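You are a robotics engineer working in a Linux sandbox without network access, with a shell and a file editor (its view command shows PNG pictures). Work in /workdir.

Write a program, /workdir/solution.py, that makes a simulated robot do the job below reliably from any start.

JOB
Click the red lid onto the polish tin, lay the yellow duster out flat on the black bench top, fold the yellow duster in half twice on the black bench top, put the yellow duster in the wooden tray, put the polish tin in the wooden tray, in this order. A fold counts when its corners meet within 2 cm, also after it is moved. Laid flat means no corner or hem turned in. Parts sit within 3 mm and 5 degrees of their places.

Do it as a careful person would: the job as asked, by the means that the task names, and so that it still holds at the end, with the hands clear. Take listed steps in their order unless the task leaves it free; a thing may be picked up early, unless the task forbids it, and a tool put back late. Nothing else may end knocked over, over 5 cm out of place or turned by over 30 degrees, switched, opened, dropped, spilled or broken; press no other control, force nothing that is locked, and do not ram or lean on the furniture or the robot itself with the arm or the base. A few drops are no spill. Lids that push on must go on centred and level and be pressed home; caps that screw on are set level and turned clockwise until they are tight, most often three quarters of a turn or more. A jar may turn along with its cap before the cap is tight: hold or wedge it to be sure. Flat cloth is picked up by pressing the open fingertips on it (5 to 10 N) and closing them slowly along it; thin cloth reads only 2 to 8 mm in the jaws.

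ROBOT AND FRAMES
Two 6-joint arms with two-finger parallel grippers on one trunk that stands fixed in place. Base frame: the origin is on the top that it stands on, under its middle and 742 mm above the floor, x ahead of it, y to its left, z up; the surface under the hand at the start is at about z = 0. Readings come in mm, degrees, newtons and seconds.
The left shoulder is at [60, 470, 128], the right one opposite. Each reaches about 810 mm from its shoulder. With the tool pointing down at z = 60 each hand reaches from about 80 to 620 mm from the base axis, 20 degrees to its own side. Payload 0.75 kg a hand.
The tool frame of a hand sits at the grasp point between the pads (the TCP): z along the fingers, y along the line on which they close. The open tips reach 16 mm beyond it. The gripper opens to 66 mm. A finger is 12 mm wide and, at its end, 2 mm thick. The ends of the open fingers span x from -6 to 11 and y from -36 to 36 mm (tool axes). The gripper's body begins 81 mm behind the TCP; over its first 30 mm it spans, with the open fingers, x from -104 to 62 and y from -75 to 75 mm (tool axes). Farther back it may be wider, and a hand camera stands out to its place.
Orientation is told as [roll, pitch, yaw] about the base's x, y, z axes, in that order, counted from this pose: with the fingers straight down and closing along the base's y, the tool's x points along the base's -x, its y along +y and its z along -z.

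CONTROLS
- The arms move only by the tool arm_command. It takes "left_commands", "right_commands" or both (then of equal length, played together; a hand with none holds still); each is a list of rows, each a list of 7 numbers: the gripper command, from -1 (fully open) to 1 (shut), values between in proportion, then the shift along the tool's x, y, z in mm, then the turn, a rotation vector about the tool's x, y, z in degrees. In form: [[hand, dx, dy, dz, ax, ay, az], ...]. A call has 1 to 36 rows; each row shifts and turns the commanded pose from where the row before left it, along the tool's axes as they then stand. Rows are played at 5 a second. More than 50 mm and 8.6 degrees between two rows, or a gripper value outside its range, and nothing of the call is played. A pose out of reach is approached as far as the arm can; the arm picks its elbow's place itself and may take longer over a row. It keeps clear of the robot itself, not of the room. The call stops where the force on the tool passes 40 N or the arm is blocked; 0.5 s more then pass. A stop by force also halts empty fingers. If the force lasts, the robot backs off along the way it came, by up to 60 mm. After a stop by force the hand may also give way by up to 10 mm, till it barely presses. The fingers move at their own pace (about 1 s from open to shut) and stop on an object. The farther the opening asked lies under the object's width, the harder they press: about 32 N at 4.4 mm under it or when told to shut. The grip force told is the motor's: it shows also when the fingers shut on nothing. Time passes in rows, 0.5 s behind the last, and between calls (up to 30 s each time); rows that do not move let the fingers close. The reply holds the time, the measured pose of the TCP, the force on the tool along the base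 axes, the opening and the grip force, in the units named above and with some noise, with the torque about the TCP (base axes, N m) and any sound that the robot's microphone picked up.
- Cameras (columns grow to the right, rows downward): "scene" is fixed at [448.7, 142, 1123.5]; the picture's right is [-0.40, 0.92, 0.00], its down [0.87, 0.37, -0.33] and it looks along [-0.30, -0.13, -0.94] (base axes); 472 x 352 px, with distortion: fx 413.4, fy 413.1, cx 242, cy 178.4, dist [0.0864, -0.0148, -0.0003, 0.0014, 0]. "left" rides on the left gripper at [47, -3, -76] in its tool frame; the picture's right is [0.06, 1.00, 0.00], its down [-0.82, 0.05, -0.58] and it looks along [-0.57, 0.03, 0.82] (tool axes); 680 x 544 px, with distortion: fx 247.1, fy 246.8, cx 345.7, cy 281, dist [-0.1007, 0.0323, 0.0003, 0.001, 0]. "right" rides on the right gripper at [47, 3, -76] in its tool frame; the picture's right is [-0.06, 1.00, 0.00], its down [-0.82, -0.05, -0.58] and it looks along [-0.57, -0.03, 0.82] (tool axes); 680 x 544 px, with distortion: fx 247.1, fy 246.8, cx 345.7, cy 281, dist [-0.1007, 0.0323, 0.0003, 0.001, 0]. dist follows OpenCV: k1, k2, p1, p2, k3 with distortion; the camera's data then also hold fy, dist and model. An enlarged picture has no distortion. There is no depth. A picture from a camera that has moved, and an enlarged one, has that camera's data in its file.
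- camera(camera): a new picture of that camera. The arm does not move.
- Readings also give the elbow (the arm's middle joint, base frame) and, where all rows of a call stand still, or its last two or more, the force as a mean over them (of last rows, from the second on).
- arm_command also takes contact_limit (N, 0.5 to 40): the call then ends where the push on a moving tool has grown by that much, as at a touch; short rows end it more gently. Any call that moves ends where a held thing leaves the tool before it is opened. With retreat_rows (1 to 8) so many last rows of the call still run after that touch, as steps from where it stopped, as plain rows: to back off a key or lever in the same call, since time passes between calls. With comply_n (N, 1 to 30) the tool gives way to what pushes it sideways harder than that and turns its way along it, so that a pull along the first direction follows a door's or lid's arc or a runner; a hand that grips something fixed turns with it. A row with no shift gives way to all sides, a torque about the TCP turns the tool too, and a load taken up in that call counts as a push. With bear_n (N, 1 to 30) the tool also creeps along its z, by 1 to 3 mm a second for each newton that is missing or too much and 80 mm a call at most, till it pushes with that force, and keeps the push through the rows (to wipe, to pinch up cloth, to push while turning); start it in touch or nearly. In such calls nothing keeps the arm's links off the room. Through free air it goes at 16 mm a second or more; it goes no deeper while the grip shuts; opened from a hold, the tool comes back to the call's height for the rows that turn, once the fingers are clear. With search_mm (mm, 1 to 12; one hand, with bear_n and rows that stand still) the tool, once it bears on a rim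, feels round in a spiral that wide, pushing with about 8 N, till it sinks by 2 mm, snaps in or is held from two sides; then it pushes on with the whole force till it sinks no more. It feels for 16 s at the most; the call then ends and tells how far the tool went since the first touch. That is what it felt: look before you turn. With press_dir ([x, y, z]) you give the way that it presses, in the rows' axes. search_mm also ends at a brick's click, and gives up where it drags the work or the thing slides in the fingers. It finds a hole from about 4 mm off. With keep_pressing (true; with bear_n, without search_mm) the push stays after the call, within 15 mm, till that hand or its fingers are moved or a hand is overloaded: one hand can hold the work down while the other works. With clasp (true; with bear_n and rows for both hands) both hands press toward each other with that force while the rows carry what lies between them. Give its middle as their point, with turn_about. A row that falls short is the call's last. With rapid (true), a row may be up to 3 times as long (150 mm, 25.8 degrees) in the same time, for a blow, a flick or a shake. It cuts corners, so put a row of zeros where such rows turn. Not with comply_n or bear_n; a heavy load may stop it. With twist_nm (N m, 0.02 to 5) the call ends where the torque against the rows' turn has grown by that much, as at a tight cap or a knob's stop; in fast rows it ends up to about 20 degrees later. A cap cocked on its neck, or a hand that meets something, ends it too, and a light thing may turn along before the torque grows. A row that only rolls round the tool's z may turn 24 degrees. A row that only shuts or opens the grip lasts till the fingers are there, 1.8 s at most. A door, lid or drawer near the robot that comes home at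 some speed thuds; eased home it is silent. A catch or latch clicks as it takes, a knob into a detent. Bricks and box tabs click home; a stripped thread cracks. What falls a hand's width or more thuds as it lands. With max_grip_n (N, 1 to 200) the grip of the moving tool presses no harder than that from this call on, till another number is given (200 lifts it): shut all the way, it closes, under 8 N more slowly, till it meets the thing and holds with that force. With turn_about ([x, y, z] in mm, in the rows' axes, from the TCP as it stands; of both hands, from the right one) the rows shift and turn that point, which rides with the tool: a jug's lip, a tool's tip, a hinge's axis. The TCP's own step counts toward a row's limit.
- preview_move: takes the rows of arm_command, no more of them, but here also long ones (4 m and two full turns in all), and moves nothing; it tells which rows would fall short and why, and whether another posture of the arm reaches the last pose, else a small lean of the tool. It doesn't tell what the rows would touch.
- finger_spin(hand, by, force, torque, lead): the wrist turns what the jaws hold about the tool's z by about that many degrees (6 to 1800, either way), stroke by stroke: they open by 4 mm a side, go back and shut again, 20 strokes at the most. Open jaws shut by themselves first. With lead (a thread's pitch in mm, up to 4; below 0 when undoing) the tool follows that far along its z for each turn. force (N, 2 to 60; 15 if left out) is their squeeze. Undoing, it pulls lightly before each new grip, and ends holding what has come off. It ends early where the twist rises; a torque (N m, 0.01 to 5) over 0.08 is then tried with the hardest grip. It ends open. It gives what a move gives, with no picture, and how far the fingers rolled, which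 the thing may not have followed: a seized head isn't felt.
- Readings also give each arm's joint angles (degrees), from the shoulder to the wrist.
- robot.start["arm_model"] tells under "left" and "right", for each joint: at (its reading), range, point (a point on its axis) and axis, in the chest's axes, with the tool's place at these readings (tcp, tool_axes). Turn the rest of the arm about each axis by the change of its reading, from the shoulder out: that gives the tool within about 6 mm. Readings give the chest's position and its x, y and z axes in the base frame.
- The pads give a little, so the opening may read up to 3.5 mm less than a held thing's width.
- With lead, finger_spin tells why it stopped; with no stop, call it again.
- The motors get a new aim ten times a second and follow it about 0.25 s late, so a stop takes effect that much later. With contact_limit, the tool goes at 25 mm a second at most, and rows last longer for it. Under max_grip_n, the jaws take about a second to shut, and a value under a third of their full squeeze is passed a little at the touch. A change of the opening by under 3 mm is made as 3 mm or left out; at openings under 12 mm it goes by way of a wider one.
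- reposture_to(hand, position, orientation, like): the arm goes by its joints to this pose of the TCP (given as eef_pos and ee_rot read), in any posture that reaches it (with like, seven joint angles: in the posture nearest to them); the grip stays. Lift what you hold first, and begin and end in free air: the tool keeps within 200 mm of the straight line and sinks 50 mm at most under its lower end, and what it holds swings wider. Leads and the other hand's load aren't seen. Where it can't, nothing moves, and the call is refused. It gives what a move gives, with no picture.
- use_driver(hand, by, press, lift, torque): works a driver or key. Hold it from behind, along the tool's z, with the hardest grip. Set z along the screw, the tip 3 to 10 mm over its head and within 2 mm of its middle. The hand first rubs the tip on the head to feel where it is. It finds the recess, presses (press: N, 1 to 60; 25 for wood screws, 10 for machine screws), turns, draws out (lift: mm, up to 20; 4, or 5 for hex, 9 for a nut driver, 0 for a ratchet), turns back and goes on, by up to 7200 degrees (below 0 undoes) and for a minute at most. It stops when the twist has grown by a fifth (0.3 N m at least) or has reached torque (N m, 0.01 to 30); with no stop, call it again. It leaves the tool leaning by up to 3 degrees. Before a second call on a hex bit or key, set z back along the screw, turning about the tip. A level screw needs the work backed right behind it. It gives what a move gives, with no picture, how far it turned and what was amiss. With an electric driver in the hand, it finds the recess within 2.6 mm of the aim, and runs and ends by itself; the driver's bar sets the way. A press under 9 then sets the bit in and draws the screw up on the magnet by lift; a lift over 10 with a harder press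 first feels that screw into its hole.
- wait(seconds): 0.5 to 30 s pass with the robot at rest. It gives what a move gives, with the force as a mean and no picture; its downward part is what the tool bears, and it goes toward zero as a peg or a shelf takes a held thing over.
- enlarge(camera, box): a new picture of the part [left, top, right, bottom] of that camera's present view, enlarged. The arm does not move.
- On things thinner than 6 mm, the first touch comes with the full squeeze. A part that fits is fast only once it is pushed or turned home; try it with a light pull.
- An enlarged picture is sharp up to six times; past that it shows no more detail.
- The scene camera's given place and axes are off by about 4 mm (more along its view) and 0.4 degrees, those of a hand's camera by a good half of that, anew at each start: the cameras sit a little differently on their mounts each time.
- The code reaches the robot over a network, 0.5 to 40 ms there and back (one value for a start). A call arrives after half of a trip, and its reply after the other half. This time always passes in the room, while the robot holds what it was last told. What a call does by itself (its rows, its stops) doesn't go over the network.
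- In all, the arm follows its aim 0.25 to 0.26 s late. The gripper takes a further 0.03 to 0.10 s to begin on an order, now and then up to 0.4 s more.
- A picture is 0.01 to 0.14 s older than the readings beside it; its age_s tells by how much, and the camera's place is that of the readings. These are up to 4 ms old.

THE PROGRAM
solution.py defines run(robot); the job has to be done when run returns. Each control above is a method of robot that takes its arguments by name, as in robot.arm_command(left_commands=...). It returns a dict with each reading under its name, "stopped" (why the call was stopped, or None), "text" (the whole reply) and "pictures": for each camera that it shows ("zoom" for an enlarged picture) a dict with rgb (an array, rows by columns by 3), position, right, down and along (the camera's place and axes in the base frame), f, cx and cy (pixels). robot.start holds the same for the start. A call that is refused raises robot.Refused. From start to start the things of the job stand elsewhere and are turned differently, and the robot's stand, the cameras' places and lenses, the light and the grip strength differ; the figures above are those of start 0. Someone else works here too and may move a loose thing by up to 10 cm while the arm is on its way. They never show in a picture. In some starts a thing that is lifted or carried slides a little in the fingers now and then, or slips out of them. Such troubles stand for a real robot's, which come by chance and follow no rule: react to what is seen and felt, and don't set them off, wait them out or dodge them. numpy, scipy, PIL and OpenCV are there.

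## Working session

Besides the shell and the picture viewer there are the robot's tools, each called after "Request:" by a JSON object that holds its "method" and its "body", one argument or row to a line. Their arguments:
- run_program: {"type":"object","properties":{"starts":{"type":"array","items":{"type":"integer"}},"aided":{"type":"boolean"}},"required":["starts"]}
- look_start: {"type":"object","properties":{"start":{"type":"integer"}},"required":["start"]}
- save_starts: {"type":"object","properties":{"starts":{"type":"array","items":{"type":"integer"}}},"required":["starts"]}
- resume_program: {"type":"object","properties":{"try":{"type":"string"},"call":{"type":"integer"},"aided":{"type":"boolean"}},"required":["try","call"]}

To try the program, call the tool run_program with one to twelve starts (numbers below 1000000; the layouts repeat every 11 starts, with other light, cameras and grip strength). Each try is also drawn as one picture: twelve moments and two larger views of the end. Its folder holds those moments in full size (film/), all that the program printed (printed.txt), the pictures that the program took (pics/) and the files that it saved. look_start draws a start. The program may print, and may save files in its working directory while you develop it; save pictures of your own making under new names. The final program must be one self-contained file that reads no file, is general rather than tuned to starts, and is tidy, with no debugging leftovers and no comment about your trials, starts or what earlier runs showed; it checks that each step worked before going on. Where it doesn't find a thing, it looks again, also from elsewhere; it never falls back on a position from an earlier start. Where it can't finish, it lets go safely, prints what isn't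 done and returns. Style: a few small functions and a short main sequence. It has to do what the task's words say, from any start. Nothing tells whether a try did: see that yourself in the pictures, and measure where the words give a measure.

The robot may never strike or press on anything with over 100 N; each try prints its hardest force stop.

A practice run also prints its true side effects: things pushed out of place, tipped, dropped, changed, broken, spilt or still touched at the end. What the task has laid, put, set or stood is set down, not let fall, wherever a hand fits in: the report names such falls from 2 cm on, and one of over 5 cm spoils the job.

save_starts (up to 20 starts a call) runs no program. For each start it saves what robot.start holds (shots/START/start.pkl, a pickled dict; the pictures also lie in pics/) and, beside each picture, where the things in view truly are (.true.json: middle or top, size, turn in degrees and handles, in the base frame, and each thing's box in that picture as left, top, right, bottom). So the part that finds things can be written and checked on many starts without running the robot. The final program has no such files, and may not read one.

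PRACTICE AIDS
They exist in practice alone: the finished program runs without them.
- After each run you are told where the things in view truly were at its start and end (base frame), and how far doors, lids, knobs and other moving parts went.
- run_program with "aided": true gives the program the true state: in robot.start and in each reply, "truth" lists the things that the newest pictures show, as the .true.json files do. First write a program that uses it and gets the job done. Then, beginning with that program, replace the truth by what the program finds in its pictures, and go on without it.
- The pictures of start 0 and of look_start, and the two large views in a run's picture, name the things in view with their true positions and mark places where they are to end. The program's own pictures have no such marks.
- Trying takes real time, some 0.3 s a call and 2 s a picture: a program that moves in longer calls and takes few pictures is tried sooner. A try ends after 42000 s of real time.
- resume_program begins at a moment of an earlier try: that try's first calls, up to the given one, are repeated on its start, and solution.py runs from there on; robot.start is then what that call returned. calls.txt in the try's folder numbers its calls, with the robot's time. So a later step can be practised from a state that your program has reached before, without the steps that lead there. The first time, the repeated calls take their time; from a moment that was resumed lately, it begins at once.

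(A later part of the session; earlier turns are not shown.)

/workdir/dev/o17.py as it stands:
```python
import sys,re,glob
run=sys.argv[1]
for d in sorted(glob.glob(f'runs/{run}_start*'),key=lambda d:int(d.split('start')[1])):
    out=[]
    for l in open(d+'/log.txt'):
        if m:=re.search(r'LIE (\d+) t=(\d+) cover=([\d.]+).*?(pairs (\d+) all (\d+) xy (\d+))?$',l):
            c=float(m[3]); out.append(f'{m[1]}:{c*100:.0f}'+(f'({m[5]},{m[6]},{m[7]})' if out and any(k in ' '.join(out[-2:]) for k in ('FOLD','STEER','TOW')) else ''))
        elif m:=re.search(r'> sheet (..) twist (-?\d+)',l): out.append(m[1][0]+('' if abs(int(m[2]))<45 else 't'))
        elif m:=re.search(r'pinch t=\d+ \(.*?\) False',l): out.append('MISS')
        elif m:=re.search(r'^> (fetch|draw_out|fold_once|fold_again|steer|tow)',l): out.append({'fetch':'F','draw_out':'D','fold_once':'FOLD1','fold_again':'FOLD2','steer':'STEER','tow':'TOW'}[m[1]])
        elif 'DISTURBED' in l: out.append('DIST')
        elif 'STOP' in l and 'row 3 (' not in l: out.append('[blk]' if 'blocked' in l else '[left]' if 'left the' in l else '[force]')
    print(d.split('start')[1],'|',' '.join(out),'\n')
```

View /workdir/v/a.png

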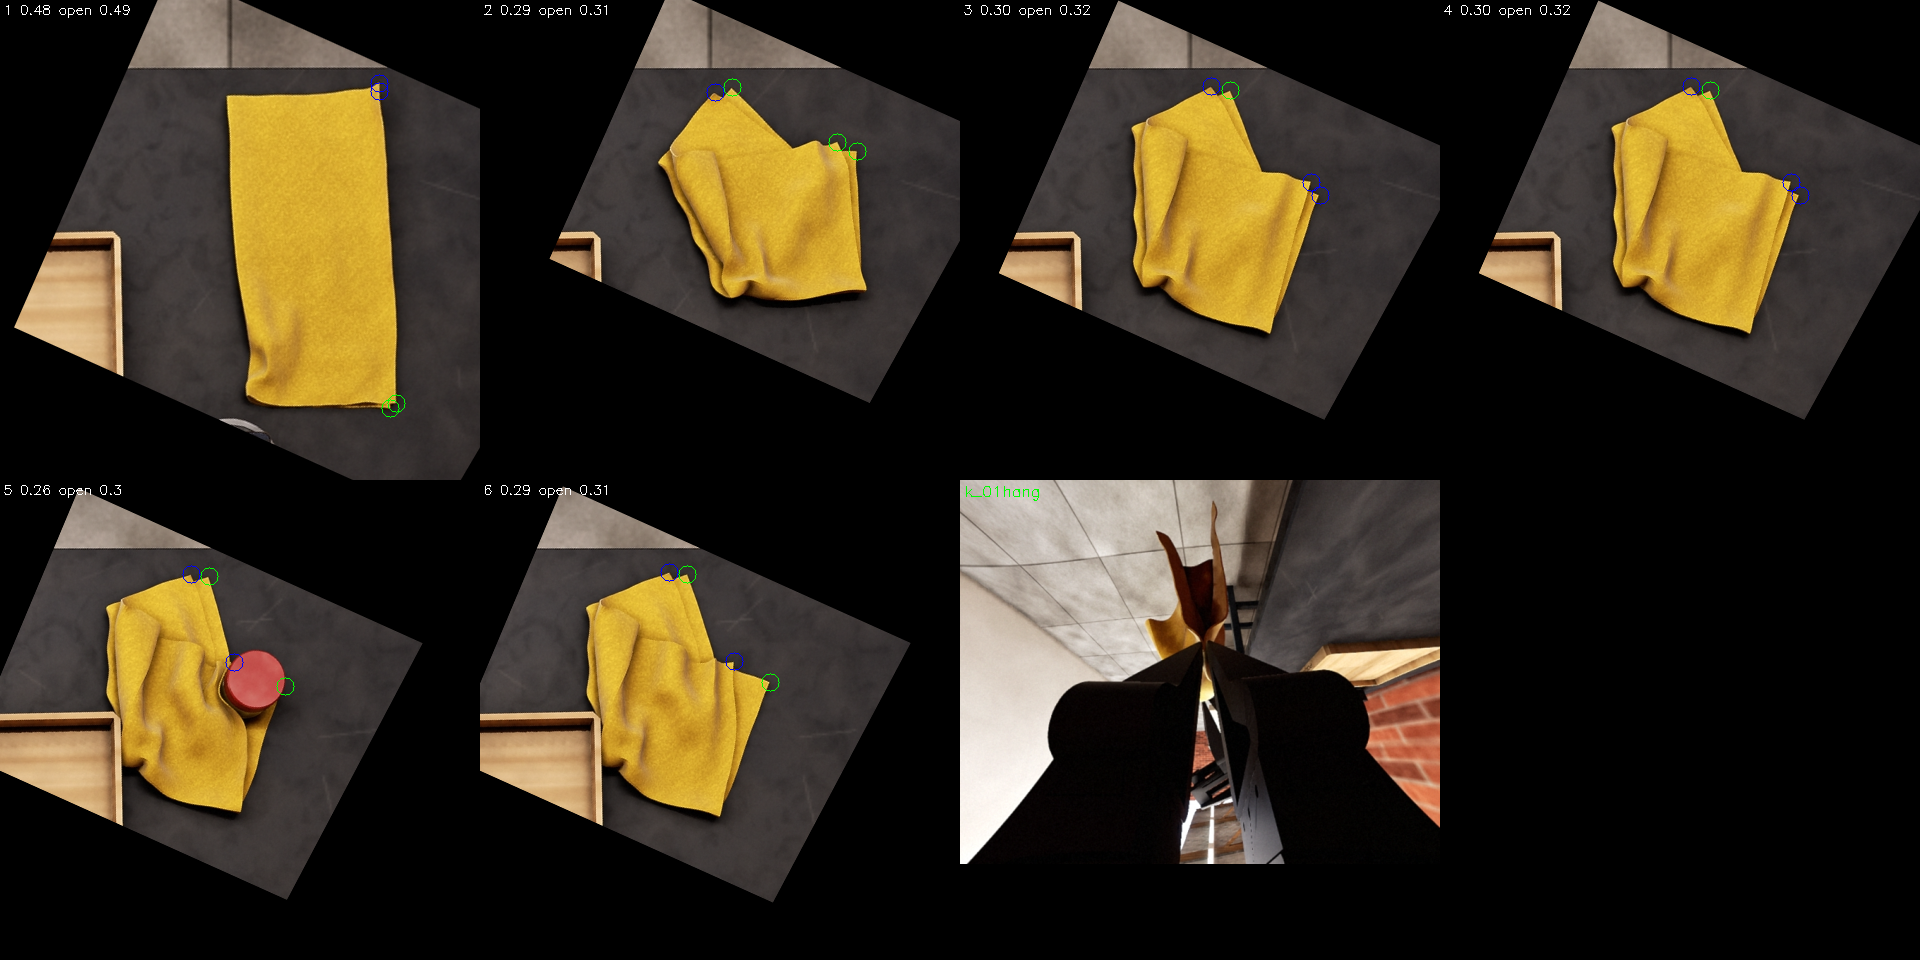

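```bash
cd /workdir; for f in runs/0[23]*_start*/log.txt runs/04*_start*/log.txt; do if grep -q -E "pinch t=[0-9]+ \([0-9]+, (1[6-9]|2[0-9])" $f; then echo $f; grep -E -A5 "pinch t=[0-9]+ \([0-9]+, (1[6-9]|2[0-9])" $f | grep -E "pinch|duster" | cut -c1-230; fi; done; ls dev/ old; ls runs | cut -c1-3 | uniq -c | tr '\n' ' '
```

```text
runs/034_start6/log.txt
   pinch t=344 (46, 21, 28) True left at [223.6 -34.8] closing 3 lean 30 w=3.8 right at [ 229.8 -148.4] closing -177 lean 30 w=3.6
   duster LIE 2 t=356 cover=0.256 sides=[156.1 151.2 155.  158. ] frame=[162.4 162.6] [[154, -167, 14], [156, -168, 15], [171, -169, 1], [168, -156, 1]] open 0.26 top 23.0 pairs 13 all 22
   pinch t=375 (46, 16, 0) True left at [311.4 -93. ] closing 90 lean 24 w=3.3
   duster up [[159, -169, 10], [172, -174, 9], [171, -173, 1], [161, -169, 1]] open 0.24 top 32.0 pairs 9 all 16
   duster high [[195, -161, 5], [208, -164, 5], [207, -164, 1], [197, -160, 1]] open 0.22 top 67.0 pairs 5 all 13
   duster LIE 3 t=387 cover=0.252 sides=[154.3 153.3 151.9 150.9] frame=[160.1 161.6] [[210, -155, 12], [223, -159, 10], [219, -160, 1], [211, -155, 1]] open 0.26 top 23.0 pairs 11 all 16
   pinch t=401 (64, 6, 0) True left at [347.7 -18.8] closing -45 lean 0 w=4.2
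   duster up [[216, -146, 10], [232, -147, 9], [225, -150, 1], [217, -145, 1]] open 0.22 top 39.0 pairs 11 all 17
runs/035_start3/log.txt
   pinch t=356 (46, 21, 28) True left at [234.8 -37.3] closing -0 lean 30 w=3.6 right at [ 234.4 -148.6] closing 180 lean 30 w=3.2
   duster hang w=[3.6, 3.2] [[119, -156, 25], [107, -145, 31], [110, -156, 23], [112, -151, 25]] open 0.07 top 182.0 pairs 14 all 17
   duster LIE 11 t=369 cover=0.254 sides=[152.9 158.3 153.  154.2] frame=[159.9 172. ] [[189, -153, 1], [167, -143, 1], [169, -148, 1], [173, -144, 1]] open 0.26 top 26.0 pairs 18 all 24
   duster LIE 12 t=369 cover=0.255 sides=[153.  158.4 147.9 160.4] frame=[160.5 172.2] [[189, -153, 1], [167, -143, 1], [169, -148, 1], [173, -144, 1]] open 0.26 top 26.0 pairs 18 all 24
runs/035_start5/log.txt
   pinch t=280 (46, 21, 28) True left at [233.2 -37.9] closing 3 lean 30 w=4.2 right at [ 238.  -147.9] closing -177 lean 30 w=3.4
   duster hang w=[4.2, 3.4] [[99, -162, 22], [78, -159, 30], [105, -164, 29], [106, -158, 20]] open 0.09 top 179.0 pairs 23 all 30
   duster LIE 10 t=292 cover=0.251 sides=[152.5 152.4 154.1 156.7] frame=[162.5 160.5] [[164, -156, 4], [160, -153, 13], [191, -165, 3], [169, -151, 1]] open 0.26 top 24.0 pairs 26 all 35
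   pinch t=327 (46, 17, 0) True left at [270.9  76.7] closing 16 lean 0 w=2.2
   duster LIE 12 t=339 cover=0.256 sides=[134.6 148.3 151.3 169.2] frame=[165.3 171.8] [[330, 196, 13], [331, 227, 21], [332, 204, 10], [327, 191, 7]] open 0.27 top 34.0 pairs 26 all 39
   duster LIE 13 t=339 cover=0.259 sides=[134.3 150.  151.4 170.7] frame=[166.1 172.6] [[330, 196, 13], [331, 227, 21], [332, 204, 10], [327, 191, 7]] open 0.27 top 34.0 pairs 26 all 39
runs/037_start6/log.txt
   pinch t=344 (46, 21, 28) True left at [223.5 -34.7] closing 3 lean 30 w=5.5 right at [ 229.5 -148.4] closing -177 lean 30 w=3.4
   duster hang w=[5.2, 3.4] [[488, -181, 24], [488, -182, 33], [546, -179, 30], [531, -177, 27]] open 0.08 top 182.0 pairs 15 all 58
   duster hang w=[5.2, 3.4] [[335, -175, 1], [326, -178, 1], [340, -167, 19], [335, -167, 14]] open 0.24 top 32.0 pairs 9 all 25
runs/038_start0/log.txt
   pinch t=330 (46, 21, 28) True left at [237.2 -37. ] closing 3 lean 30 w=3.6 right at [ 242.8 -147.7] closing -177 lean 30 w=3.2
   duster hang w=[3.4, 3.2] [[506, -171, 22], [497, -178, 31], [524, -170, 25], [526, -160, 28]] open 0.09 top 178.0 pairs 15 all 34 xy 34
   duster LIE 12 t=344 cover=0.255 sides=[153.8 155.8 156.1 146.7] frame=[161.1 162.5] [[334, -158, 2], [329, -165, 1], [339, -163, 1], [335, -150, 3]] open 0.26 top 25.0 pairs 10 all 16 xy 16
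   pinch t=378 (46, 17, 0) True left at [282.6  47.6] closing 6 lean 0 w=2.0
   duster LIE 14 t=391 cover=0.288 sides=[282.  209.7 155.9 165.5] frame=[282.8 187. ] [[211, 158, 8], [207, 162, 7], [186, 195, 7], [217, 161, 10]] open 0.26 top 52.0 pairs 39 all 46 xy 46
   duster LIE 15 t=391 cover=0.291 sides=[281.5 214.8 153.7 165.3] frame=[282.3 187.9] [[211, 158, 8], [207, 162, 7], [186, 195, 7], [217, 161, 10]] open 0.26 top 52.0 pairs 39 all 46 xy 46
   duster LIE 16 t=391 cover=0.282 sides=[277.7 207.7 154.1 162.7] frame=[277.9 184.8] [[211, 158, 8], [207, 162, 7], [186, 195, 7], [217, 161, 10]] open 0.26 top 52.0 pairs 39 all 46 xy 46
runs/038_start10/log.txt
   pinch t=396 (46, 21, 28) True left at [238.3 -42.8] closing 1 lean 30 w=1.5 right at [ 240.7 -154.5] closing -179 lean 30 w=2.7
   duster hang w=[1.5, 2.7] [[507, -9, -59], [502, -175, 23], [508, -168, 24], [565, -56, -27]] open 0.13 top 179.0 pairs 81 all 185 xy 166
   duster LIE 12 t=410 cover=0.376 sides=[199.4 156.2 202.9 166.1] frame=[211.4 240.9] [[383, 45, 1], [331, -162, 1], [330, -158, 4], [369, -108, 18]] open 0.39 top 34.0 pairs 155 all 213 xy 213
   duster LIE 13 t=410 cover=0.378 sides=[200.8 154.8 204.2 166.3] frame=[211.9 241.7] [[383, 45, 1], [331, -162, 1], [330, -158, 4], [369, -108, 18]] open 0.39 top 34.0 pairs 155 all 213 xy 213
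runs/038_start3/log.txt
   pinch t=351 (46, 21, 28) True left at [237.6 -40. ] closing 2 lean 30 w=3.6 right at [ 241.1 -150.1] closing -178 lean 30 w=2.2
   duster hang w=[3.2, 2.2] [[503, -159, 21], [520, -142, 19], [522, -157, 27], [501, -159, 26]] open 0.08 top 177.0 pairs 17 all 26 xy 25
   duster LIE 11 t=365 cover=0.255 sides=[154.2 160.4 146.  153.7] frame=[161.6 167.9] [[335, -153, 2], [340, -143, 3], [335, -161, 2], [332, -154, 1]] open 0.26 top 22.0 pairs 11 all 19 xy 19
   pinch t=405 (46, 17, 0) True left at [151.3  39.3] closing 2 lean 0 w=2.2
   duster LIE 13 t=418 cover=0.251 sides=[149.3 144.5 151.7 157.2] frame=[164.9 170.2] [[89, 143, 9], [100, 140, 9], [69, 168, 9], [85, 146, 7]] open 0.26 top 40.0 pairs 27 all 42 xy 42
   duster LIE 14 t=418 cover=0.254 sides=[152.1 144.2 153.  156.3] frame=[166.2 171.4] [[89, 143, 9], [100, 140, 9], [69, 168, 9], [85, 146, 7]] open 0.26 top 40.0 pairs 27 all 42 xy 42
   duster LIE 15 t=418 cover=0.247 sides=[148.7 143.1 147.8 155.2] frame=[163.1 169. ] [[89, 143, 9], [100, 140, 9], [69, 168, 9], [85, 146, 7]] open 0.26 top 40.0 pairs 27 all 42 xy 42
runs/041_start6/log.txt
   pinch t=467 (46, 21, 28) True left at [240.3 -31.1] closing 1 lean 30 w=2.2 right at [ 242.3 -142.6] closing -179 lean 30 w=3.4
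   duster hang w=[1.9, 3.4] [[539, -171, 25], [538, -175, 24], [529, -181, 22], [521, -171, 23]] open 0.09 top 179.0 pairs 13 all 18 xy 18
   duster end [[334, -164, 10], [334, -167, 9], [330, -172, 5], [327, -170, 3]] open 0.24 top 36.0 pairs 4 all 12 xy 9
   duster LIE 8 t=481 cover=0.248 sides=[148.  143.8 154.1 155.7] frame=[157.9 160.9] [[337, -163, 10], [337, -166, 9], [333, -170, 5], [330, -169, 3]] open 0.26 top 23.0 pairs 4 all 12 xy 9
runs/042_start6/log.txt
   pinch t=344 (46, 21, 28) True left at [226.6 -34.7] closing 3 lean 30 w=2.9 right at [ 232.7 -148.3] closing -177 lean 30 w=2.2
   duster hang w=[2.9, 2.2] [[517, -45, -47], [496, -169, 29], [552, -152, 30], [555, -32, -36]] open 0.13 top 181.0 pairs 59 all 163 xy 149
   duster LIE 2 t=358 cover=0.295 sides=[181.7 148.6 138.5 161.5] frame=[213.6 196.2] [[388, -33, 1], [323, -157, 4], [333, -138, 2], [378, -13, 13]] open 0.31 top 41.0 pairs 25 all 154 xy 154
dev/:
ba.py
caltest.py
camerr.py
devlib.py
e18.py
e19.py
e20.py
e21.py
e22.py
ed.py
fake.py
fake2.py
fit.py
fr.py
full.py
lib0.py
mont.py
o1.py
o10.py
o11.py
o12.py
o13.py
o14.py
o15.py
o16.py
o17.py
o18.py
o19.py
o2.py
o20.py
o3.py
o4.py
o5.py
o6.py
o7.py
o8.py
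o9.py
seq.py
t1.py

old:
dev_033
dev_e
src_033
src_035
src_038
src_041
      1 002       1 003       1 004       1 005       3 006       6 007       6 008       6 009       3 010      12 011       1 012       1 013       1 014       1 015       1 016       1 017       1 018       1 019       1 020       1 021       1 022       1 023       1 024       1 025       1 026       1 027       1 028       1 029       1 030       1 031       1 032       1 033       1 034      12 035       1 036       1 037      12 038       1 039       1 040       1 041       1 042 
```

```bash
cd /workdir; for r in 024 025 026 027 028 029 030 031 032 033; do echo "=== $r"; grep -v "^   rock" runs/${r}_start6/log.txt | cut -c1-190 | head -14; sed -n '/^def run(robot)/,$p' runs/${r}_start6/solution.py | tail -12 | cut -c1-200 | grep -i -E "pinch|fold|force|open" | head -4; done
```

```text
=== 024
variant 0
   duster LIE 1  t=326.4 area=48.4 [[66, -170, 4], [71, -176, 4], [385, -154, 18], [381, -157, 9]] open 0.49 top 24.0
fold2 [227.5 -92.5   0. ] 121.72097730119182 -86.98619420505153
   pinched right [1.7 1.9 6.8] -> [-0.7  3.5  5.5] turn [ 0.1 -0.8 -0.8] 2.5 [-4.3, -1.1, 22.7] None 339.4
   pinched left [ 0.3 -1.5  8.1] -> [-3.6 -5.1  7.3] turn [-0.8 -1.1 -0. ] 10.3 [-2.2, 3.3, 21.7] None 339.4
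   duster shut [[93, -175, 3], [98, -177, 3], [373, -142, 11], [378, -132, 9]] open 0.42 top 29.0
   lifted [2.2, 9.4] [array([ -3.1, -11.3,   0.6]), array([ 0.9,  8.9, -0.2])]
span 109.91803902507071
hang t=344.3 real=159 left p=[113.3   3.9 166.7] z=[-0.01, -0.48, -0.88] F=[2.2, -6.3, 0.5] w=3.3 q=[-81.    4.4 101.3  -7.8  45.6  12. ] 
hang t=344.3 real=159 right p=[ 111.9 -132.4  180.6] z=[0.01, 0.52, -0.85] F=[2.1, 4.1, 1.7] w=2.2 q=[ 76.3 -21.2 126.   11.9  45.1 -15.3] 
   duster hang [[101, -91, 5], [111, -142, 25], [138, -137, 28], [182, -43, 10]] open 0.12 top 181.0
laid t=347.8 real=204 left p=[304.9  -0.8  24. ] z=[-0.5, -0.53, -0.69] F=[-6.6, 5.6, 2.1] w=3.8 q=[-46.2  41.3  79.3 -52.9  67.1  57.9] 
laid t=347.8 real=204 right p=[ 307.3 -130.4   24.3] z=[-0.49, 0.53, -0.69] F=[-6.2, -2.3, 2.2] w=2.2 q=[ 32.6  28.1 103.8  53.5  68.3 -71.7] 
   duster laid [[110, -70, 7], [160, -138, 1], [163, -129, 1], [208, -50, 1]] open 0.29 top 34.0
    fold2(rig, near, points, (18, 20), (56, 46)[v], 20, 32, 35, vec(300, 65 * s, 0), 0, 3)
=== 025
variant 0
fold2 [227.5 -93.5   0. ] 119.72097730119182 -86.98619420505153
   pinched right [1.4 2.4 6. ] -> [-4.   3.   5.7] turn [-0.3 -0.2 -0.4] 2.5 9.1 [-4.8, -0.5, 18.4] None 339.9
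   pinched left [-0.5 -0.4  8.1] -> [ 1.4 -2.7  7.2] turn [-0.6 -1.3 -0.3] 12.8 7.3 [-0.5, -1.1, 17.8] None 339.9
   duster shut [[94, -168, 3], [97, -169, 4], [371, -148, 10], [377, -136, 8]] open 0.43 top 31.0
   lifted [2.5, 12.0] [array([ -1.6, -10.8,   4.5]), array([-0.8,  8.1,  0.1])]
span 110.54641138173704
hang t=345.2 real=161 left p=[109.5   0.4 171.4] z=[-0.01, -0.49, -0.87] F=[0.5, -7.7, 0.4] w=11.8 q=[-81.5   4.4 100.7  -7.8  45.6  11.2] 
hang t=345.2 real=161 right p=[ 112.6 -130.8  180.9] z=[0.01, 0.53, -0.85] F=[2.6, 5.2, 1.1] w=2.5 q=[ 76.  -21.1 126.   12.5  44.6 -15.4] 
   duster hang [[73, -29, 7], [109, -144, 26], [142, -131, 28], [190, -26, 10]] open 0.13 top 181.0
    points = pickle.load(open('/workdir/runs/024_start6/t_1lie.pkl', 'rb'))[0]
    if fold2(rig, near, points, (20, 20), 62, 16, 32, 35, vec(300, 65 * s, 0), 0, 3, (8, 5, 13)[v]): look(rig, 6)
=== 026
roll 4 force 10 h [3.73, 6.78] diff 3.05 [-1.8, -0.9, 9.4] [0.08, -0.47, -0.04] slide [3.1 3.5 8.5] 332.4
roll 3 force 10 h [3.62, 6.02] diff 2.4 [0.3, -1.1, 11.5] [-0.04, -0.27, -0.04] slide [3.8 4.6 8.1] 333.6
roll 2 force 10 h [3.63, 4.9] diff 1.27 [0.4, -0.1, 10.4] [-0.02, -0.27, -0.06] slide [5.  5.7 7.5] 334.7
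roll 1 force 10 h [3.79, 3.85] diff 0.06 [1.3, -0.4, 10.0] [-0.02, -0.16, 0.0] slide [5.2 6.5 7.1] 335.8
roll 0 force 10 h [4.04, 3.42] diff -0.61 [1.6, 0.0, 13.9] [-0.1, 0.38, 0.14] slide [5.3 6.6 7. ] 336.9
roll -1 force 10 h [4.76, 3.49] diff -1.27 [3.0, 2.5, 9.2] [0.05, 0.39, 0.03] slide [5.1 6.2 7.4] 338.0
roll -2 force 10 h [5.7, 3.31] diff -2.39 [2.5, -1.7, 13.4] [-0.09, 0.61, 0.17] slide [5.3 6.6 7.8] 339.1
roll -3 force 10 h [6.74, 3.33] diff -3.41 [2.4, -0.4, 12.5] [-0.05, 0.58, 0.08] slide [5.5 6.8 8.3] 340.2
roll -4 force 10 h [8.21, 3.41] diff -4.8 [2.6, 0.1, 12.8] [-0.07, 0.49, 0.09] slide [5.5 7.6 9.1] 341.4
roll -2 force 10 h [6.55, 3.42] diff -3.13 [-0.8, -1.3, 10.3] [-0.02, 0.25, 0.01] slide [3.5 5.9 8.3] 342.5
roll 0 force 10 h [4.39, 3.4] diff -0.98 [-0.9, -1.6, 12.0] [-0.08, 0.25, 0.04] slide [3.5 5.7 7.2] 343.6
roll 2 force 10 h [3.64, 3.97] diff 0.33 [-3.0, -3.4, 11.1] [0.0, -0.45, -0.12] slide [3.2 5.3 7.1] 344.7
after lift [  2.8 -22.2  28.5]
roll 3 force 10 h [1.33, 4.39] diff 3.06 [-0.9, 0.2, 9.3] [-0.2, -0.41, 0.05] slide [-2.4  2.6  2.9] 350.9
=== 027
variant 0
fold2 [227.3 -89.    0. ] 108.72097730119182 -86.98619420505153
   pressed right [1.3 0.9 6.7] -> [2.1 2.5 6.3] roll -0.48 T 0.38 [-0.2, -2.2, 19.4]
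   pressed left [-0.8 -0.9  9.1] -> [-0.1 -1.9  7.2] roll 0.5 T -0.43 [1.0, -1.0, 16.1]
   pinched right [3.1 3.2 6.2] turn [ 1.  -2.3 -0. ] w 21.1 5.7 [-2.9, -1.7, 21.8] None 340.8
   pinched left [-3.2 -3.5  7.2] turn [-0.6 -4.3  0.5] w 12.9 6.2 [-1.1, -1.6, 18.3] None 340.8
   duster shut [[91, -175, 4], [97, -180, 4], [368, -152, 15], [363, -152, 11]] open 0.42 top 25.0
   lifted [5.0, 3.4] [array([-4.9, -6.1,  8. ]), array([ 0.8, 10.6, -0.1])]
span 98.04781695495276
hang t=346.6 real=143 left p=[110.9  -6.4 178.1] z=[0.0, -0.49, -0.87] F=[1.7, -7.6, 0.9] w=3.3 q=[-81.9   5.5  97.7  -6.2  47.7  10.2] 
hang t=346.6 real=143 right p=[ 112.7 -122.8  184.3] z=[0.02, 0.5, -0.87] F=[2.8, 5.5, 0.5] w=4.3 q=[ 77.1 -18.8 122.7  10.   47.2 -13.1] 
   duster hang [[101, -132, 6], [102, -143, 25], [137, -152, 53], [130, -146, 45]] open 0.09 top 187.0
laid t=350.2 real=191 left p=[309.6  -7.2  29. ] z=[-0.5, -0.5, -0.7] F=[-7.5, 6.5, 1.5] w=3.3 q=[-46.6  42.6  75.  -50.5  69.3  54.5] 
laid t=350.2 real=191 right p=[ 305.1 -122.6   27. ] z=[-0.5, 0.51, -0.7] F=[-5.2, -3.4, 2.4] w=4.5 q=[ 33.9  28.4 102.1  52.5  68.8 -69.4] 
    points = pickle.load(open('/workdir/runs/024_start6/t_1lie.pkl', 'rb'))[0]
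    if fold2(rig, near, points, (21, 30), 64, 15, 30, 35, vec(300, 65 * s, 0), 0, 3, (8, 5, 13)[v]): look(rig, 6)
=== 028
variant 0
fold2 [227.3 -89.    0. ] 108.72097730119182 -86.98619420505153
   pressed right [1.8 1.5 6.7] -> [1.8 2.1 6.4] roll -0.43 T 0.28 [0.0, -1.6, 15.5]
   pressed left [-0.3 -1.   8.8] -> [ 0.3 -1.9  7.3] roll 0.38 T -0.42 [1.0, -1.5, 14.0]
   pressed right [1.8 1.5 6.7] -> [1.8 1.9 6.4] roll 0.0 T -0.32 [-3.5, -1.0, 13.3]
   pressed left [-0.3 -1.   8.8] -> [ 0.3 -1.6  7.2] roll 0.12 T -0.06 [0.0, -3.1, 11.4]
   pressed right [1.8 1.5 6.7] -> [2.2 2.3 6.4] roll -0.17 T -0.11 [-0.6, -0.8, 16.1]
   pressed left [-0.3 -1.   8.8] -> [ 0.5 -1.6  7.1] roll -0.14 T 0.32 [-1.6, 1.0, 13.5]
   pressed right [1.8 1.5 6.7] -> [2.2 2.2 6.3] roll -0.17 T -0.15 [-1.4, -1.5, 15.7]
   pressed left [-0.3 -1.   8.8] -> [ 0.9 -1.5  7.1] roll 0.03 T -0.13 [-0.4, -2.6, 15.3]
   pinched right [6.2 2.1 6.6] turn [ 1.1 -1.8  0.4] w 12.2 13.6 [0.1, -0.6, 15.1] None 341.9
   pinched left [ 3.1 -0.7  7.3] turn [-0.6 -3.3 -0.1] w 11.2 11.8 [-0.3, -1.6, 14.4] None 341.9
   duster shut [[91, -168, 5], [104, -175, 4], [368, -151, 18], [363, -152, 11]] open 0.43 top 27.0
   lifted [11.2, 2.9] [array([-7.8, -3.9,  8.5]), array([-3.7,  6.4,  0.2])]
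    points = pickle.load(open('/workdir/runs/024_start6/t_1lie.pkl', 'rb'))[0]
    opening, force, squeeze = ((64, 12, 15), (54, 12, 200), (64, 8, 10))[v]
    if fold2(rig, near, points, (21, 30), opening, force, 30, 35, vec(300, 65 * s, 0), 0, 3, squeeze): look(rig, 6)
=== 029
variant 0
fold2 [227.3 -90.    0. ] 110.72097730119182 -86.98619420505153
   pressed right [1.3 2.4 6.4] -> [3.2 4.5 6. ] roll -0.63 T 0.7 [-2.2, -4.2, 27.9]
   pressed left [1.3 0.1 9.1] -> [ 1.6 -0.6  7.1] roll 0.53 T -0.64 [-0.3, -0.5, 20.9]
   pressed right [1.3 2.4 6.4] -> [3.3 4.3 6.1] roll -0.46 T 0.17 [-4.7, -1.8, 23.9]
   pressed left [1.3 0.1 9.1] -> [ 1.7 -0.6  7. ] roll 0.26 T -0.39 [0.7, -2.5, 22.1]
   widths [11.7, 7.0]
   widths [11.7, 7.0]
   widths [11.7, 7.0]
   pinched right [7.6 4.6 5.8] turn [ 1.2 -3.9  0.1] w 11.7 18.9 [-2.0, -1.9, 33.0] None 342.7
   pinched left [-1.8 -3.3  6.7] turn [-0.6 -5.9  0.6] w 7.0 11.9 [-2.3, -2.8, 25.8] None 342.7
   duster shut [[94, -176, 5], [110, -185, 3], [368, -149, 15], [364, -149, 10]] open 0.41 top 25.0
   lifted [4.3, 3.0] [array([-10.4,  -7.3,   6.3]), array([-0.2,  7. , -0. ])]
span 98.52467651465943
    points = pickle.load(open('/workdir/runs/024_start6/t_1lie.pkl', 'rb'))[0]
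    opening, force, squeeze = ((64, 22, 200), (44, 22, 200), (54, 22, 200))[v]
    if fold2(rig, near, points, (21, 28), opening, force, 30, 35, vec(300, 65 * s, 0), 0, 3, squeeze): look(rig, 6)
=== 030
variant 1
fold2 [227.3 -90.    0. ] 110.72097730119182 -86.98619420505153
   pressed right [0.5 2.1 6.7] -> [2.1 4.3 6.2] roll -0.79 T 0.5 [-3.0, -3.7, 27.0]
   pressed left [-0.6  0.1  8.7] -> [-0.2 -1.   7.1] roll 0.85 T -0.56 [-0.2, -0.3, 20.6]
   pressed right [0.5 2.1 6.7] -> [2.1 4.  6.2] roll -0.46 T -0.06 [-5.0, 1.3, 24.0]
   pressed left [-0.6  0.1  8.7] -> [-0.1 -0.9  6.9] roll 0.27 T -0.27 [-0.5, 1.9, 22.1]
   widths [9.3, 4.8]
   widths [9.3, 4.8]
   widths [9.3, 4.8]
   pinched right [5.9 3.4 6.2] turn [ 1.  -3.4  0.1] w 9.3 19.0 [-3.6, -4.8, 33.5] None 340.8
   pinched left [-2.4 -3.2  7. ] turn [-0.4 -5.5  0.7] w 4.8 12.0 [-0.5, -2.4, 25.8] None 340.8
   duster shut [[95, -184, 3], [100, -188, 4], [372, -157, 15], [368, -156, 9]] open 0.44 top 19.0
   lifted [3.4, 3.8] [array([-8.8, -5.8,  6.6]), array([-2.1,  6.9, -0.3])]
span 99.88753686383927
    points = pickle.load(open('/workdir/runs/024_start6/t_1lie.pkl', 'rb'))[0]
    opening, force, squeeze = ((64, 22, 200), (44, 22, 200), (54, 22, 200))[v]
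    if fold2(rig, near, points, (21, 28), opening, force, 30, 35, vec(300, 65 * s, 0), 0, 3, squeeze): look(rig, 6)
=== 031
variant 0
fold2 [227.4 -91.5   0. ] 113.72097730119182 -86.98619420505153
   pressed right [2.  2.  6.7] -> [3.8 3.8 6.2] roll -0.86 T 0.79 [-2.3, -4.5, 27.2]
   pressed left [-0.7 -1.   8.9] -> [ 0.3 -1.9  7. ] roll 0.36 T -0.5 [-1.2, -0.6, 20.9]
   pressed right [2.  2.  6.7] -> [3.9 3.6 6.1] roll -0.37 T 0.06 [-6.7, -2.0, 24.6]
   pressed left [-0.7 -1.   8.9] -> [ 0.4 -1.9  7. ] roll 0.35 T -0.39 [-0.3, -2.6, 21.2]
   widths [(12.0, 19.3, 27.2, np.float64(6.8)), (3.1, 19.7, 24.0, np.float64(7.7))]
   widths [(11.7, 18.8, 17.7, np.float64(6.7)), (3.1, 20.2, 18.3, np.float64(8.0))]
   widths [(11.5, 18.4, 9.3, np.float64(6.7)), (3.0, 20.0, 12.2, np.float64(7.9))]
   pinched right [6.2 2.5 6.6] turn [ 0.5 -1.   0.8] w 11.4 17.9 [0.2, 3.7, 6.5] None 342.9
   pinched left [ 0.4 -1.3  7.3] turn [-0.3 -2.6  0.2] w 3.0 19.8 [-0.7, -1.4, 7.2] None 342.9
   duster shut [[92, -175, 5], [99, -181, 5], [367, -152, 15], [362, -151, 11]] open 0.42 top 23.0
   lifted [10.9, 2.9] [array([-7.6, -1.1, 10.3]), array([-1.7,  4.3,  2.2])]
span 106.57578765067224
    points = pickle.load(open('/workdir/runs/024_start6/t_1lie.pkl', 'rb'))[0]
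    opening, force, squeeze = ((56, 22, 200), (44, 22, 200), (64, 22, 200))[v]
    if fold2(rig, near, points, (21, 25), opening, force, 30, 35, vec(300, 65 * s, 0), 0, 3, squeeze): look(rig, 6)
=== 032
scoop 45 4 moved [ 0.9 36.5  1.4] [-2.5, -4.2, 4.3] None 333.5
   duster in [[71, -173, 3], [77, -178, 3], [380, -161, 12], [374, -158, 8]] open 0.47 top 24.0
   duster up w=1.9 [[74, -173, 4], [94, -188, 3], [372, -160, 13], [365, -159, 11]] open 0.46 top 63.0
scoop 45 4 moved [-0.9 38.1  1.4] [-3.8, -4.4, 2.7] None 350.2
   duster in [[73, -172, 5], [95, -189, 1], [371, -161, 10], [368, -158, 7]] open 0.47 top 33.0
   duster up w=1.9 [[72, -172, 6], [95, -189, 1], [369, -157, 33], [368, -158, 9]] open 0.47 top 48.0
scoop 30 4 moved [ 4.  35.   0.9] [-1.3, -5.4, 1.5] None 361.5
   duster in [[70, -172, 4], [97, -187, 1], [370, -162, 11], [369, -159, 7]] open 0.47 top 34.0
   duster up w=2.2 [[67, -170, 9], [135, -181, 4], [372, -162, 11], [371, -159, 7]] open 0.47 top 71.0
scoop 52 4 moved [ 8.5 21.3 -0.3] [-8.8, -35.8, 11.3] None 372.2
   duster in [[69, -165, 7], [124, -177, 1], [378, -159, 12], [377, -157, 9]] open 0.48 top 22.0
   duster up w=0.0 [[69, -162, 8], [124, -175, 1], [381, -157, 12], [380, -155, 8]] open 0.48 top 21.0
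   duster LIE 5  t=382.2 area=48.3 [[69, -162, 8], [124, -175, 1], [381, -157, 12], [380, -155, 8]] open 0.48 top 21.0
=== 033
variant 0
fold2 [220.9 -92.    0. ] 113.57336165821414 -86.98619420505153
   pressed right [0.6 2.2 6.7] -> [2.4 4.5 6.3] roll -0.62 T 0.68 [-1.0, -2.8, 26.5]
   pressed left [ 0.2 -0.4  9.1] -> [ 0.8 -1.   7. ] roll 0.45 T -0.68 [-0.1, -0.6, 20.5]
   pressed right [0.6 2.2 6.7] -> [2.4 4.4 6.3] roll -0.46 T 0.23 [-4.5, -1.6, 24.1]
   pressed left [ 0.2 -0.4  9.1] -> [ 0.9 -0.9  6.9] roll 0.11 T -0.28 [0.6, -1.8, 21.6]
   widths [(6.3, 9.2, 28.3, np.float64(6.5)), (10.9, 18.7, 25.8, np.float64(7.7))]
   widths [(4.3, 20.0, 13.9, np.float64(6.8)), (10.7, 17.4, 16.6, np.float64(7.7))]
   pinched right [5.  2.9 6.6] turn [ 0.5 -1.   0.8] w 4.3 20.1 [0.1, 1.6, 7.5] None 345.8
   pinched left [ 0.6 -1.2  7.2] turn [-0.3 -3.5 -0.1] w 10.7 17.9 [-0.5, 0.4, 11.2] None 345.8
   duster shut [[110, -185, 4], [115, -190, 5], [358, -160, 17], [352, -162, 10]] open 0.41 top 28.0
   lifted [4.3, 10.0] [array([-6.8, -1.6, 10.3]), array([-2.6,  6.5,  0.1])]
span 105.70158921215975
hang t=350.9 real=211 left p=[111.6  -3.2 180.6] z=[0.0, -0.48, -0.88] F=[2.8, -7.7, 0.9] w=10.0 q=[-81.8   5.1  97.7  -6.1  48.6  10.2] 
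    points = pickle.load(open('/workdir/runs/024_start6/t_1lie.pkl', 'rb'))[0]
    opening, force, squeeze = ((64, 21, 200), (44, 22, 200), (64, 22, 200))[v]
    if fold2(rig, near, points, (21, 25), opening, force, 30, 35, vec(300, 65 * s, 0), -6.5, 3, squeeze): look(rig, 6)
```

```bash
cd /workdir; python3 dev/o17.py 038
```

```text
0 | 1:23 2:22 F 3:27 + DIST 4:28 + DIST 5:28 - 6:45 D 7:41 - 8:66 +t 9:78 - 10:99 FOLD1 11:49(15,315,315) FOLD2 12:26(10,16,16) STEER 13:25(9,16,16) TOW 14:29(39,46,46) 15:29(39,46,46) 16:28 F 17:14 +t 18:20 D 19:30 D MISS 20:30 D 21:42 +t 22:55 - DIST 23:57 - 24:70 +t 25:55 -t 26:72 + MISS 27:73 + 28:70 - 29:77 -t MISS 30:76 -t 31:68 -t DIST 32:70 -t 33:69 + 

1 | 1:19 2:19 F 3:31 - 4:69 + 5:47 -t MISS 6:48 -t 7:74 -t 8:84 + MISS 9:88 + 10:89 - 11:96 -t 12:93 + MISS 13:93 - 14:95 -t 15:91 -t 16:93 -t MISS 17:93 -t 18:76 + MISS 19:87 -t 20:86 -t MISS 21:86 -t 22:75 + DIST 23:72 -t MISS 24:77 -t 25:92 -t MISS 26:92 + 27:92 - 28:89 -t 29:88 -t 

2 | 1:22 2:22 F 3:43 - 4:53 +t 5:44 D MISS 6:46 + 7:50 D 8:36 - 9:26 D 10:26 - 11:25 D 12:39 + 13:40 -t 14:70 -t MISS 15:68 -t MISS 16:70 -t 17:89 -t 18:81 -t 19:89 + 20:90 -t MISS 21:92 -t MISS 22:88 - 23:89 -t 24:93 + MISS 25:94 -t 26:95 + MISS 27:92 -t 28:87 -t 29:86 -t 

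3 | 1:17 2:17 F 3:22 D 4:55 +t 5:60 +t 6:74 - 7:100 -t 8:93 -t 9:98 FOLD1 10:48(12,314,314) FOLD2 11:26(11,19,19) STEER 12:25(10,17,17) TOW 13:25(27,42,42) 14:25(27,42,42) 15:25 F 16:26 17:25 F 18:26 19:25 F 20:26 21:25 F 22:26 23:25 F 24:26 25:25 F 26:26 27:25 F [force] 28:26 29:25 F 30:26 31:25 F 32:26 33:25 F 34:26 35:25 F 36:26 37:25 F 38:36 - 39:57 -t 40:53 + 41:94 - 42:97 -t 43:92 -t 44:94 -t 45:98 -t MISS 46:94 + 47:97 -t MISS 48:95 -t 

4 | 1:18 2:17 F 3:23 D 4:41 - 5:54 +t 6:71 - MISS 7:72 - 8:73 + 9:82 -t 10:87 + 11:93 - MISS 12:94 - MISS 13:95 - MISS 14:94 - MISS 15:92 - 16:94 -t 17:93 -t 18:98 -t 19:95 -t MISS 20:96 -t 21:91 -t 22:74 + 23:73 - 24:78 -t 25:92 + MISS 26:91 -t 27:93 + 28:99 -t 29:98 + MISS 

5 | 1:20 2:20 F 3:29 D 4:41 + 5:59 -t 6:95 -t MISS 7:95 -t MISS 8:96 -t 9:77 + 10:79 - MISS 11:81 - 12:74 -t 13:73 -t 14:80 -t 15:95 + 16:97 -t 17:96 + 18:98 -t MISS 19:95 + 20:95 - MISS 21:96 - MISS 22:94 - MISS 23:92 -t 24:67 -t 25:82 -t MISS 26:88 -t [blk] 27:93 + 28:87 -t 29:89 -t 30:88 + 

6 | 1:18 2:17 F 3:22 - DIST 4:24 - 5:28 D 6:23 + MISS 7:22 +t 8:26 D 9:24 D 10:40 + 11:49 +t 12:63 -t MISS 13:64 -t 14:93 + 15:97 -t 16:95 -t MISS 17:93 + 18:91 - 19:90 -t 20:90 + MISS 21:93 + 22:92 - 23:96 -t 24:92 -t 25:96 -t 26:95 + 27:95 - 28:92 -t 29:92 -t 30:96 -t MISS 

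7 | 1:23 2:22 F 3:24 - 4:22 D 5:37 - 6:44 -t [force] 7:46 -t 8:93 + MISS 9:94 -t MISS 10:91 + 11:91 -t 12:92 + 13:91 +t 14:85 - 15:88 -t MISS 16:89 -t [blk] 17:91 -t 18:80 + 19:90 - 20:94 -t MISS 21:90 -t 22:77 + 23:82 -t 24:76 + MISS 25:82 - 26:79 -t 27:76 + 28:76 - 

8 | 1:19 2:18 F 3:38 - 4:63 +t MISS 5:63 +t MISS 6:62 +t 7:90 - MISS 8:95 - 9:91 + 10:96 -t 11:95 + MISS 12:96 -t 13:89 -t MISS 14:90 -t 15:85 -t 16:96 + 17:91 - MISS 18:93 - 19:91 -t 20:90 + MISS 21:92 + 22:84 - 23:87 + MISS 24:92 -t 25:93 -t 26:85 + 27:84 - 28:96 -t 29:94 + 

9 | 1:18 2:18 F 3:33 - 4:53 + 5:72 -t 6:64 + 7:95 -t 8:81 -t 9:82 -t 10:93 + MISS 11:90 -t 12:84 + 13:92 -t MISS 14:91 -t 15:84 + MISS 16:89 + 17:88 -t 18:94 -t 19:90 + 20:92 -t 21:91 -t 22:88 + 23:89 -t 24:75 + 25:74 - MISS 26:78 - MISS 27:78 - MISS 

10 | 1:21 2:20 F 3:32 + 4:49 - 5:66 -t 6:86 + [left] 7:40 D 8:40 -t 9:44 -t 10:98 FOLD1 11:49(29,312,312) FOLD2 12:38(155,213,213) 13:38(155,213,213) - 14:30 D 15:33 - MISS 16:36 - 17:80 -t 18:82 -t 19:93 + 20:94 -t 21:97 -t 22:94 + 23:96 -t 24:90 -t 25:86 + 26:94 -t 27:90 + MISS 28:94 -t 

16 | 1:19 2:19 F 3:29 - 4:31 + 5:71 - MISS 6:72 +t 7:44 D 8:26 - MISS 9:29 + 10:30 D 11:29 -t 12:28 D 13:33 - 14:38 D 15:48 - 16:58 -t 17:79 - 18:80 -t 19:78 + 20:87 -t 21:88 + 22:95 -t 23:95 -t 24:89 -t 25:90 + 26:95 - 27:96 -t 28:43 D 29:28 + 
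```

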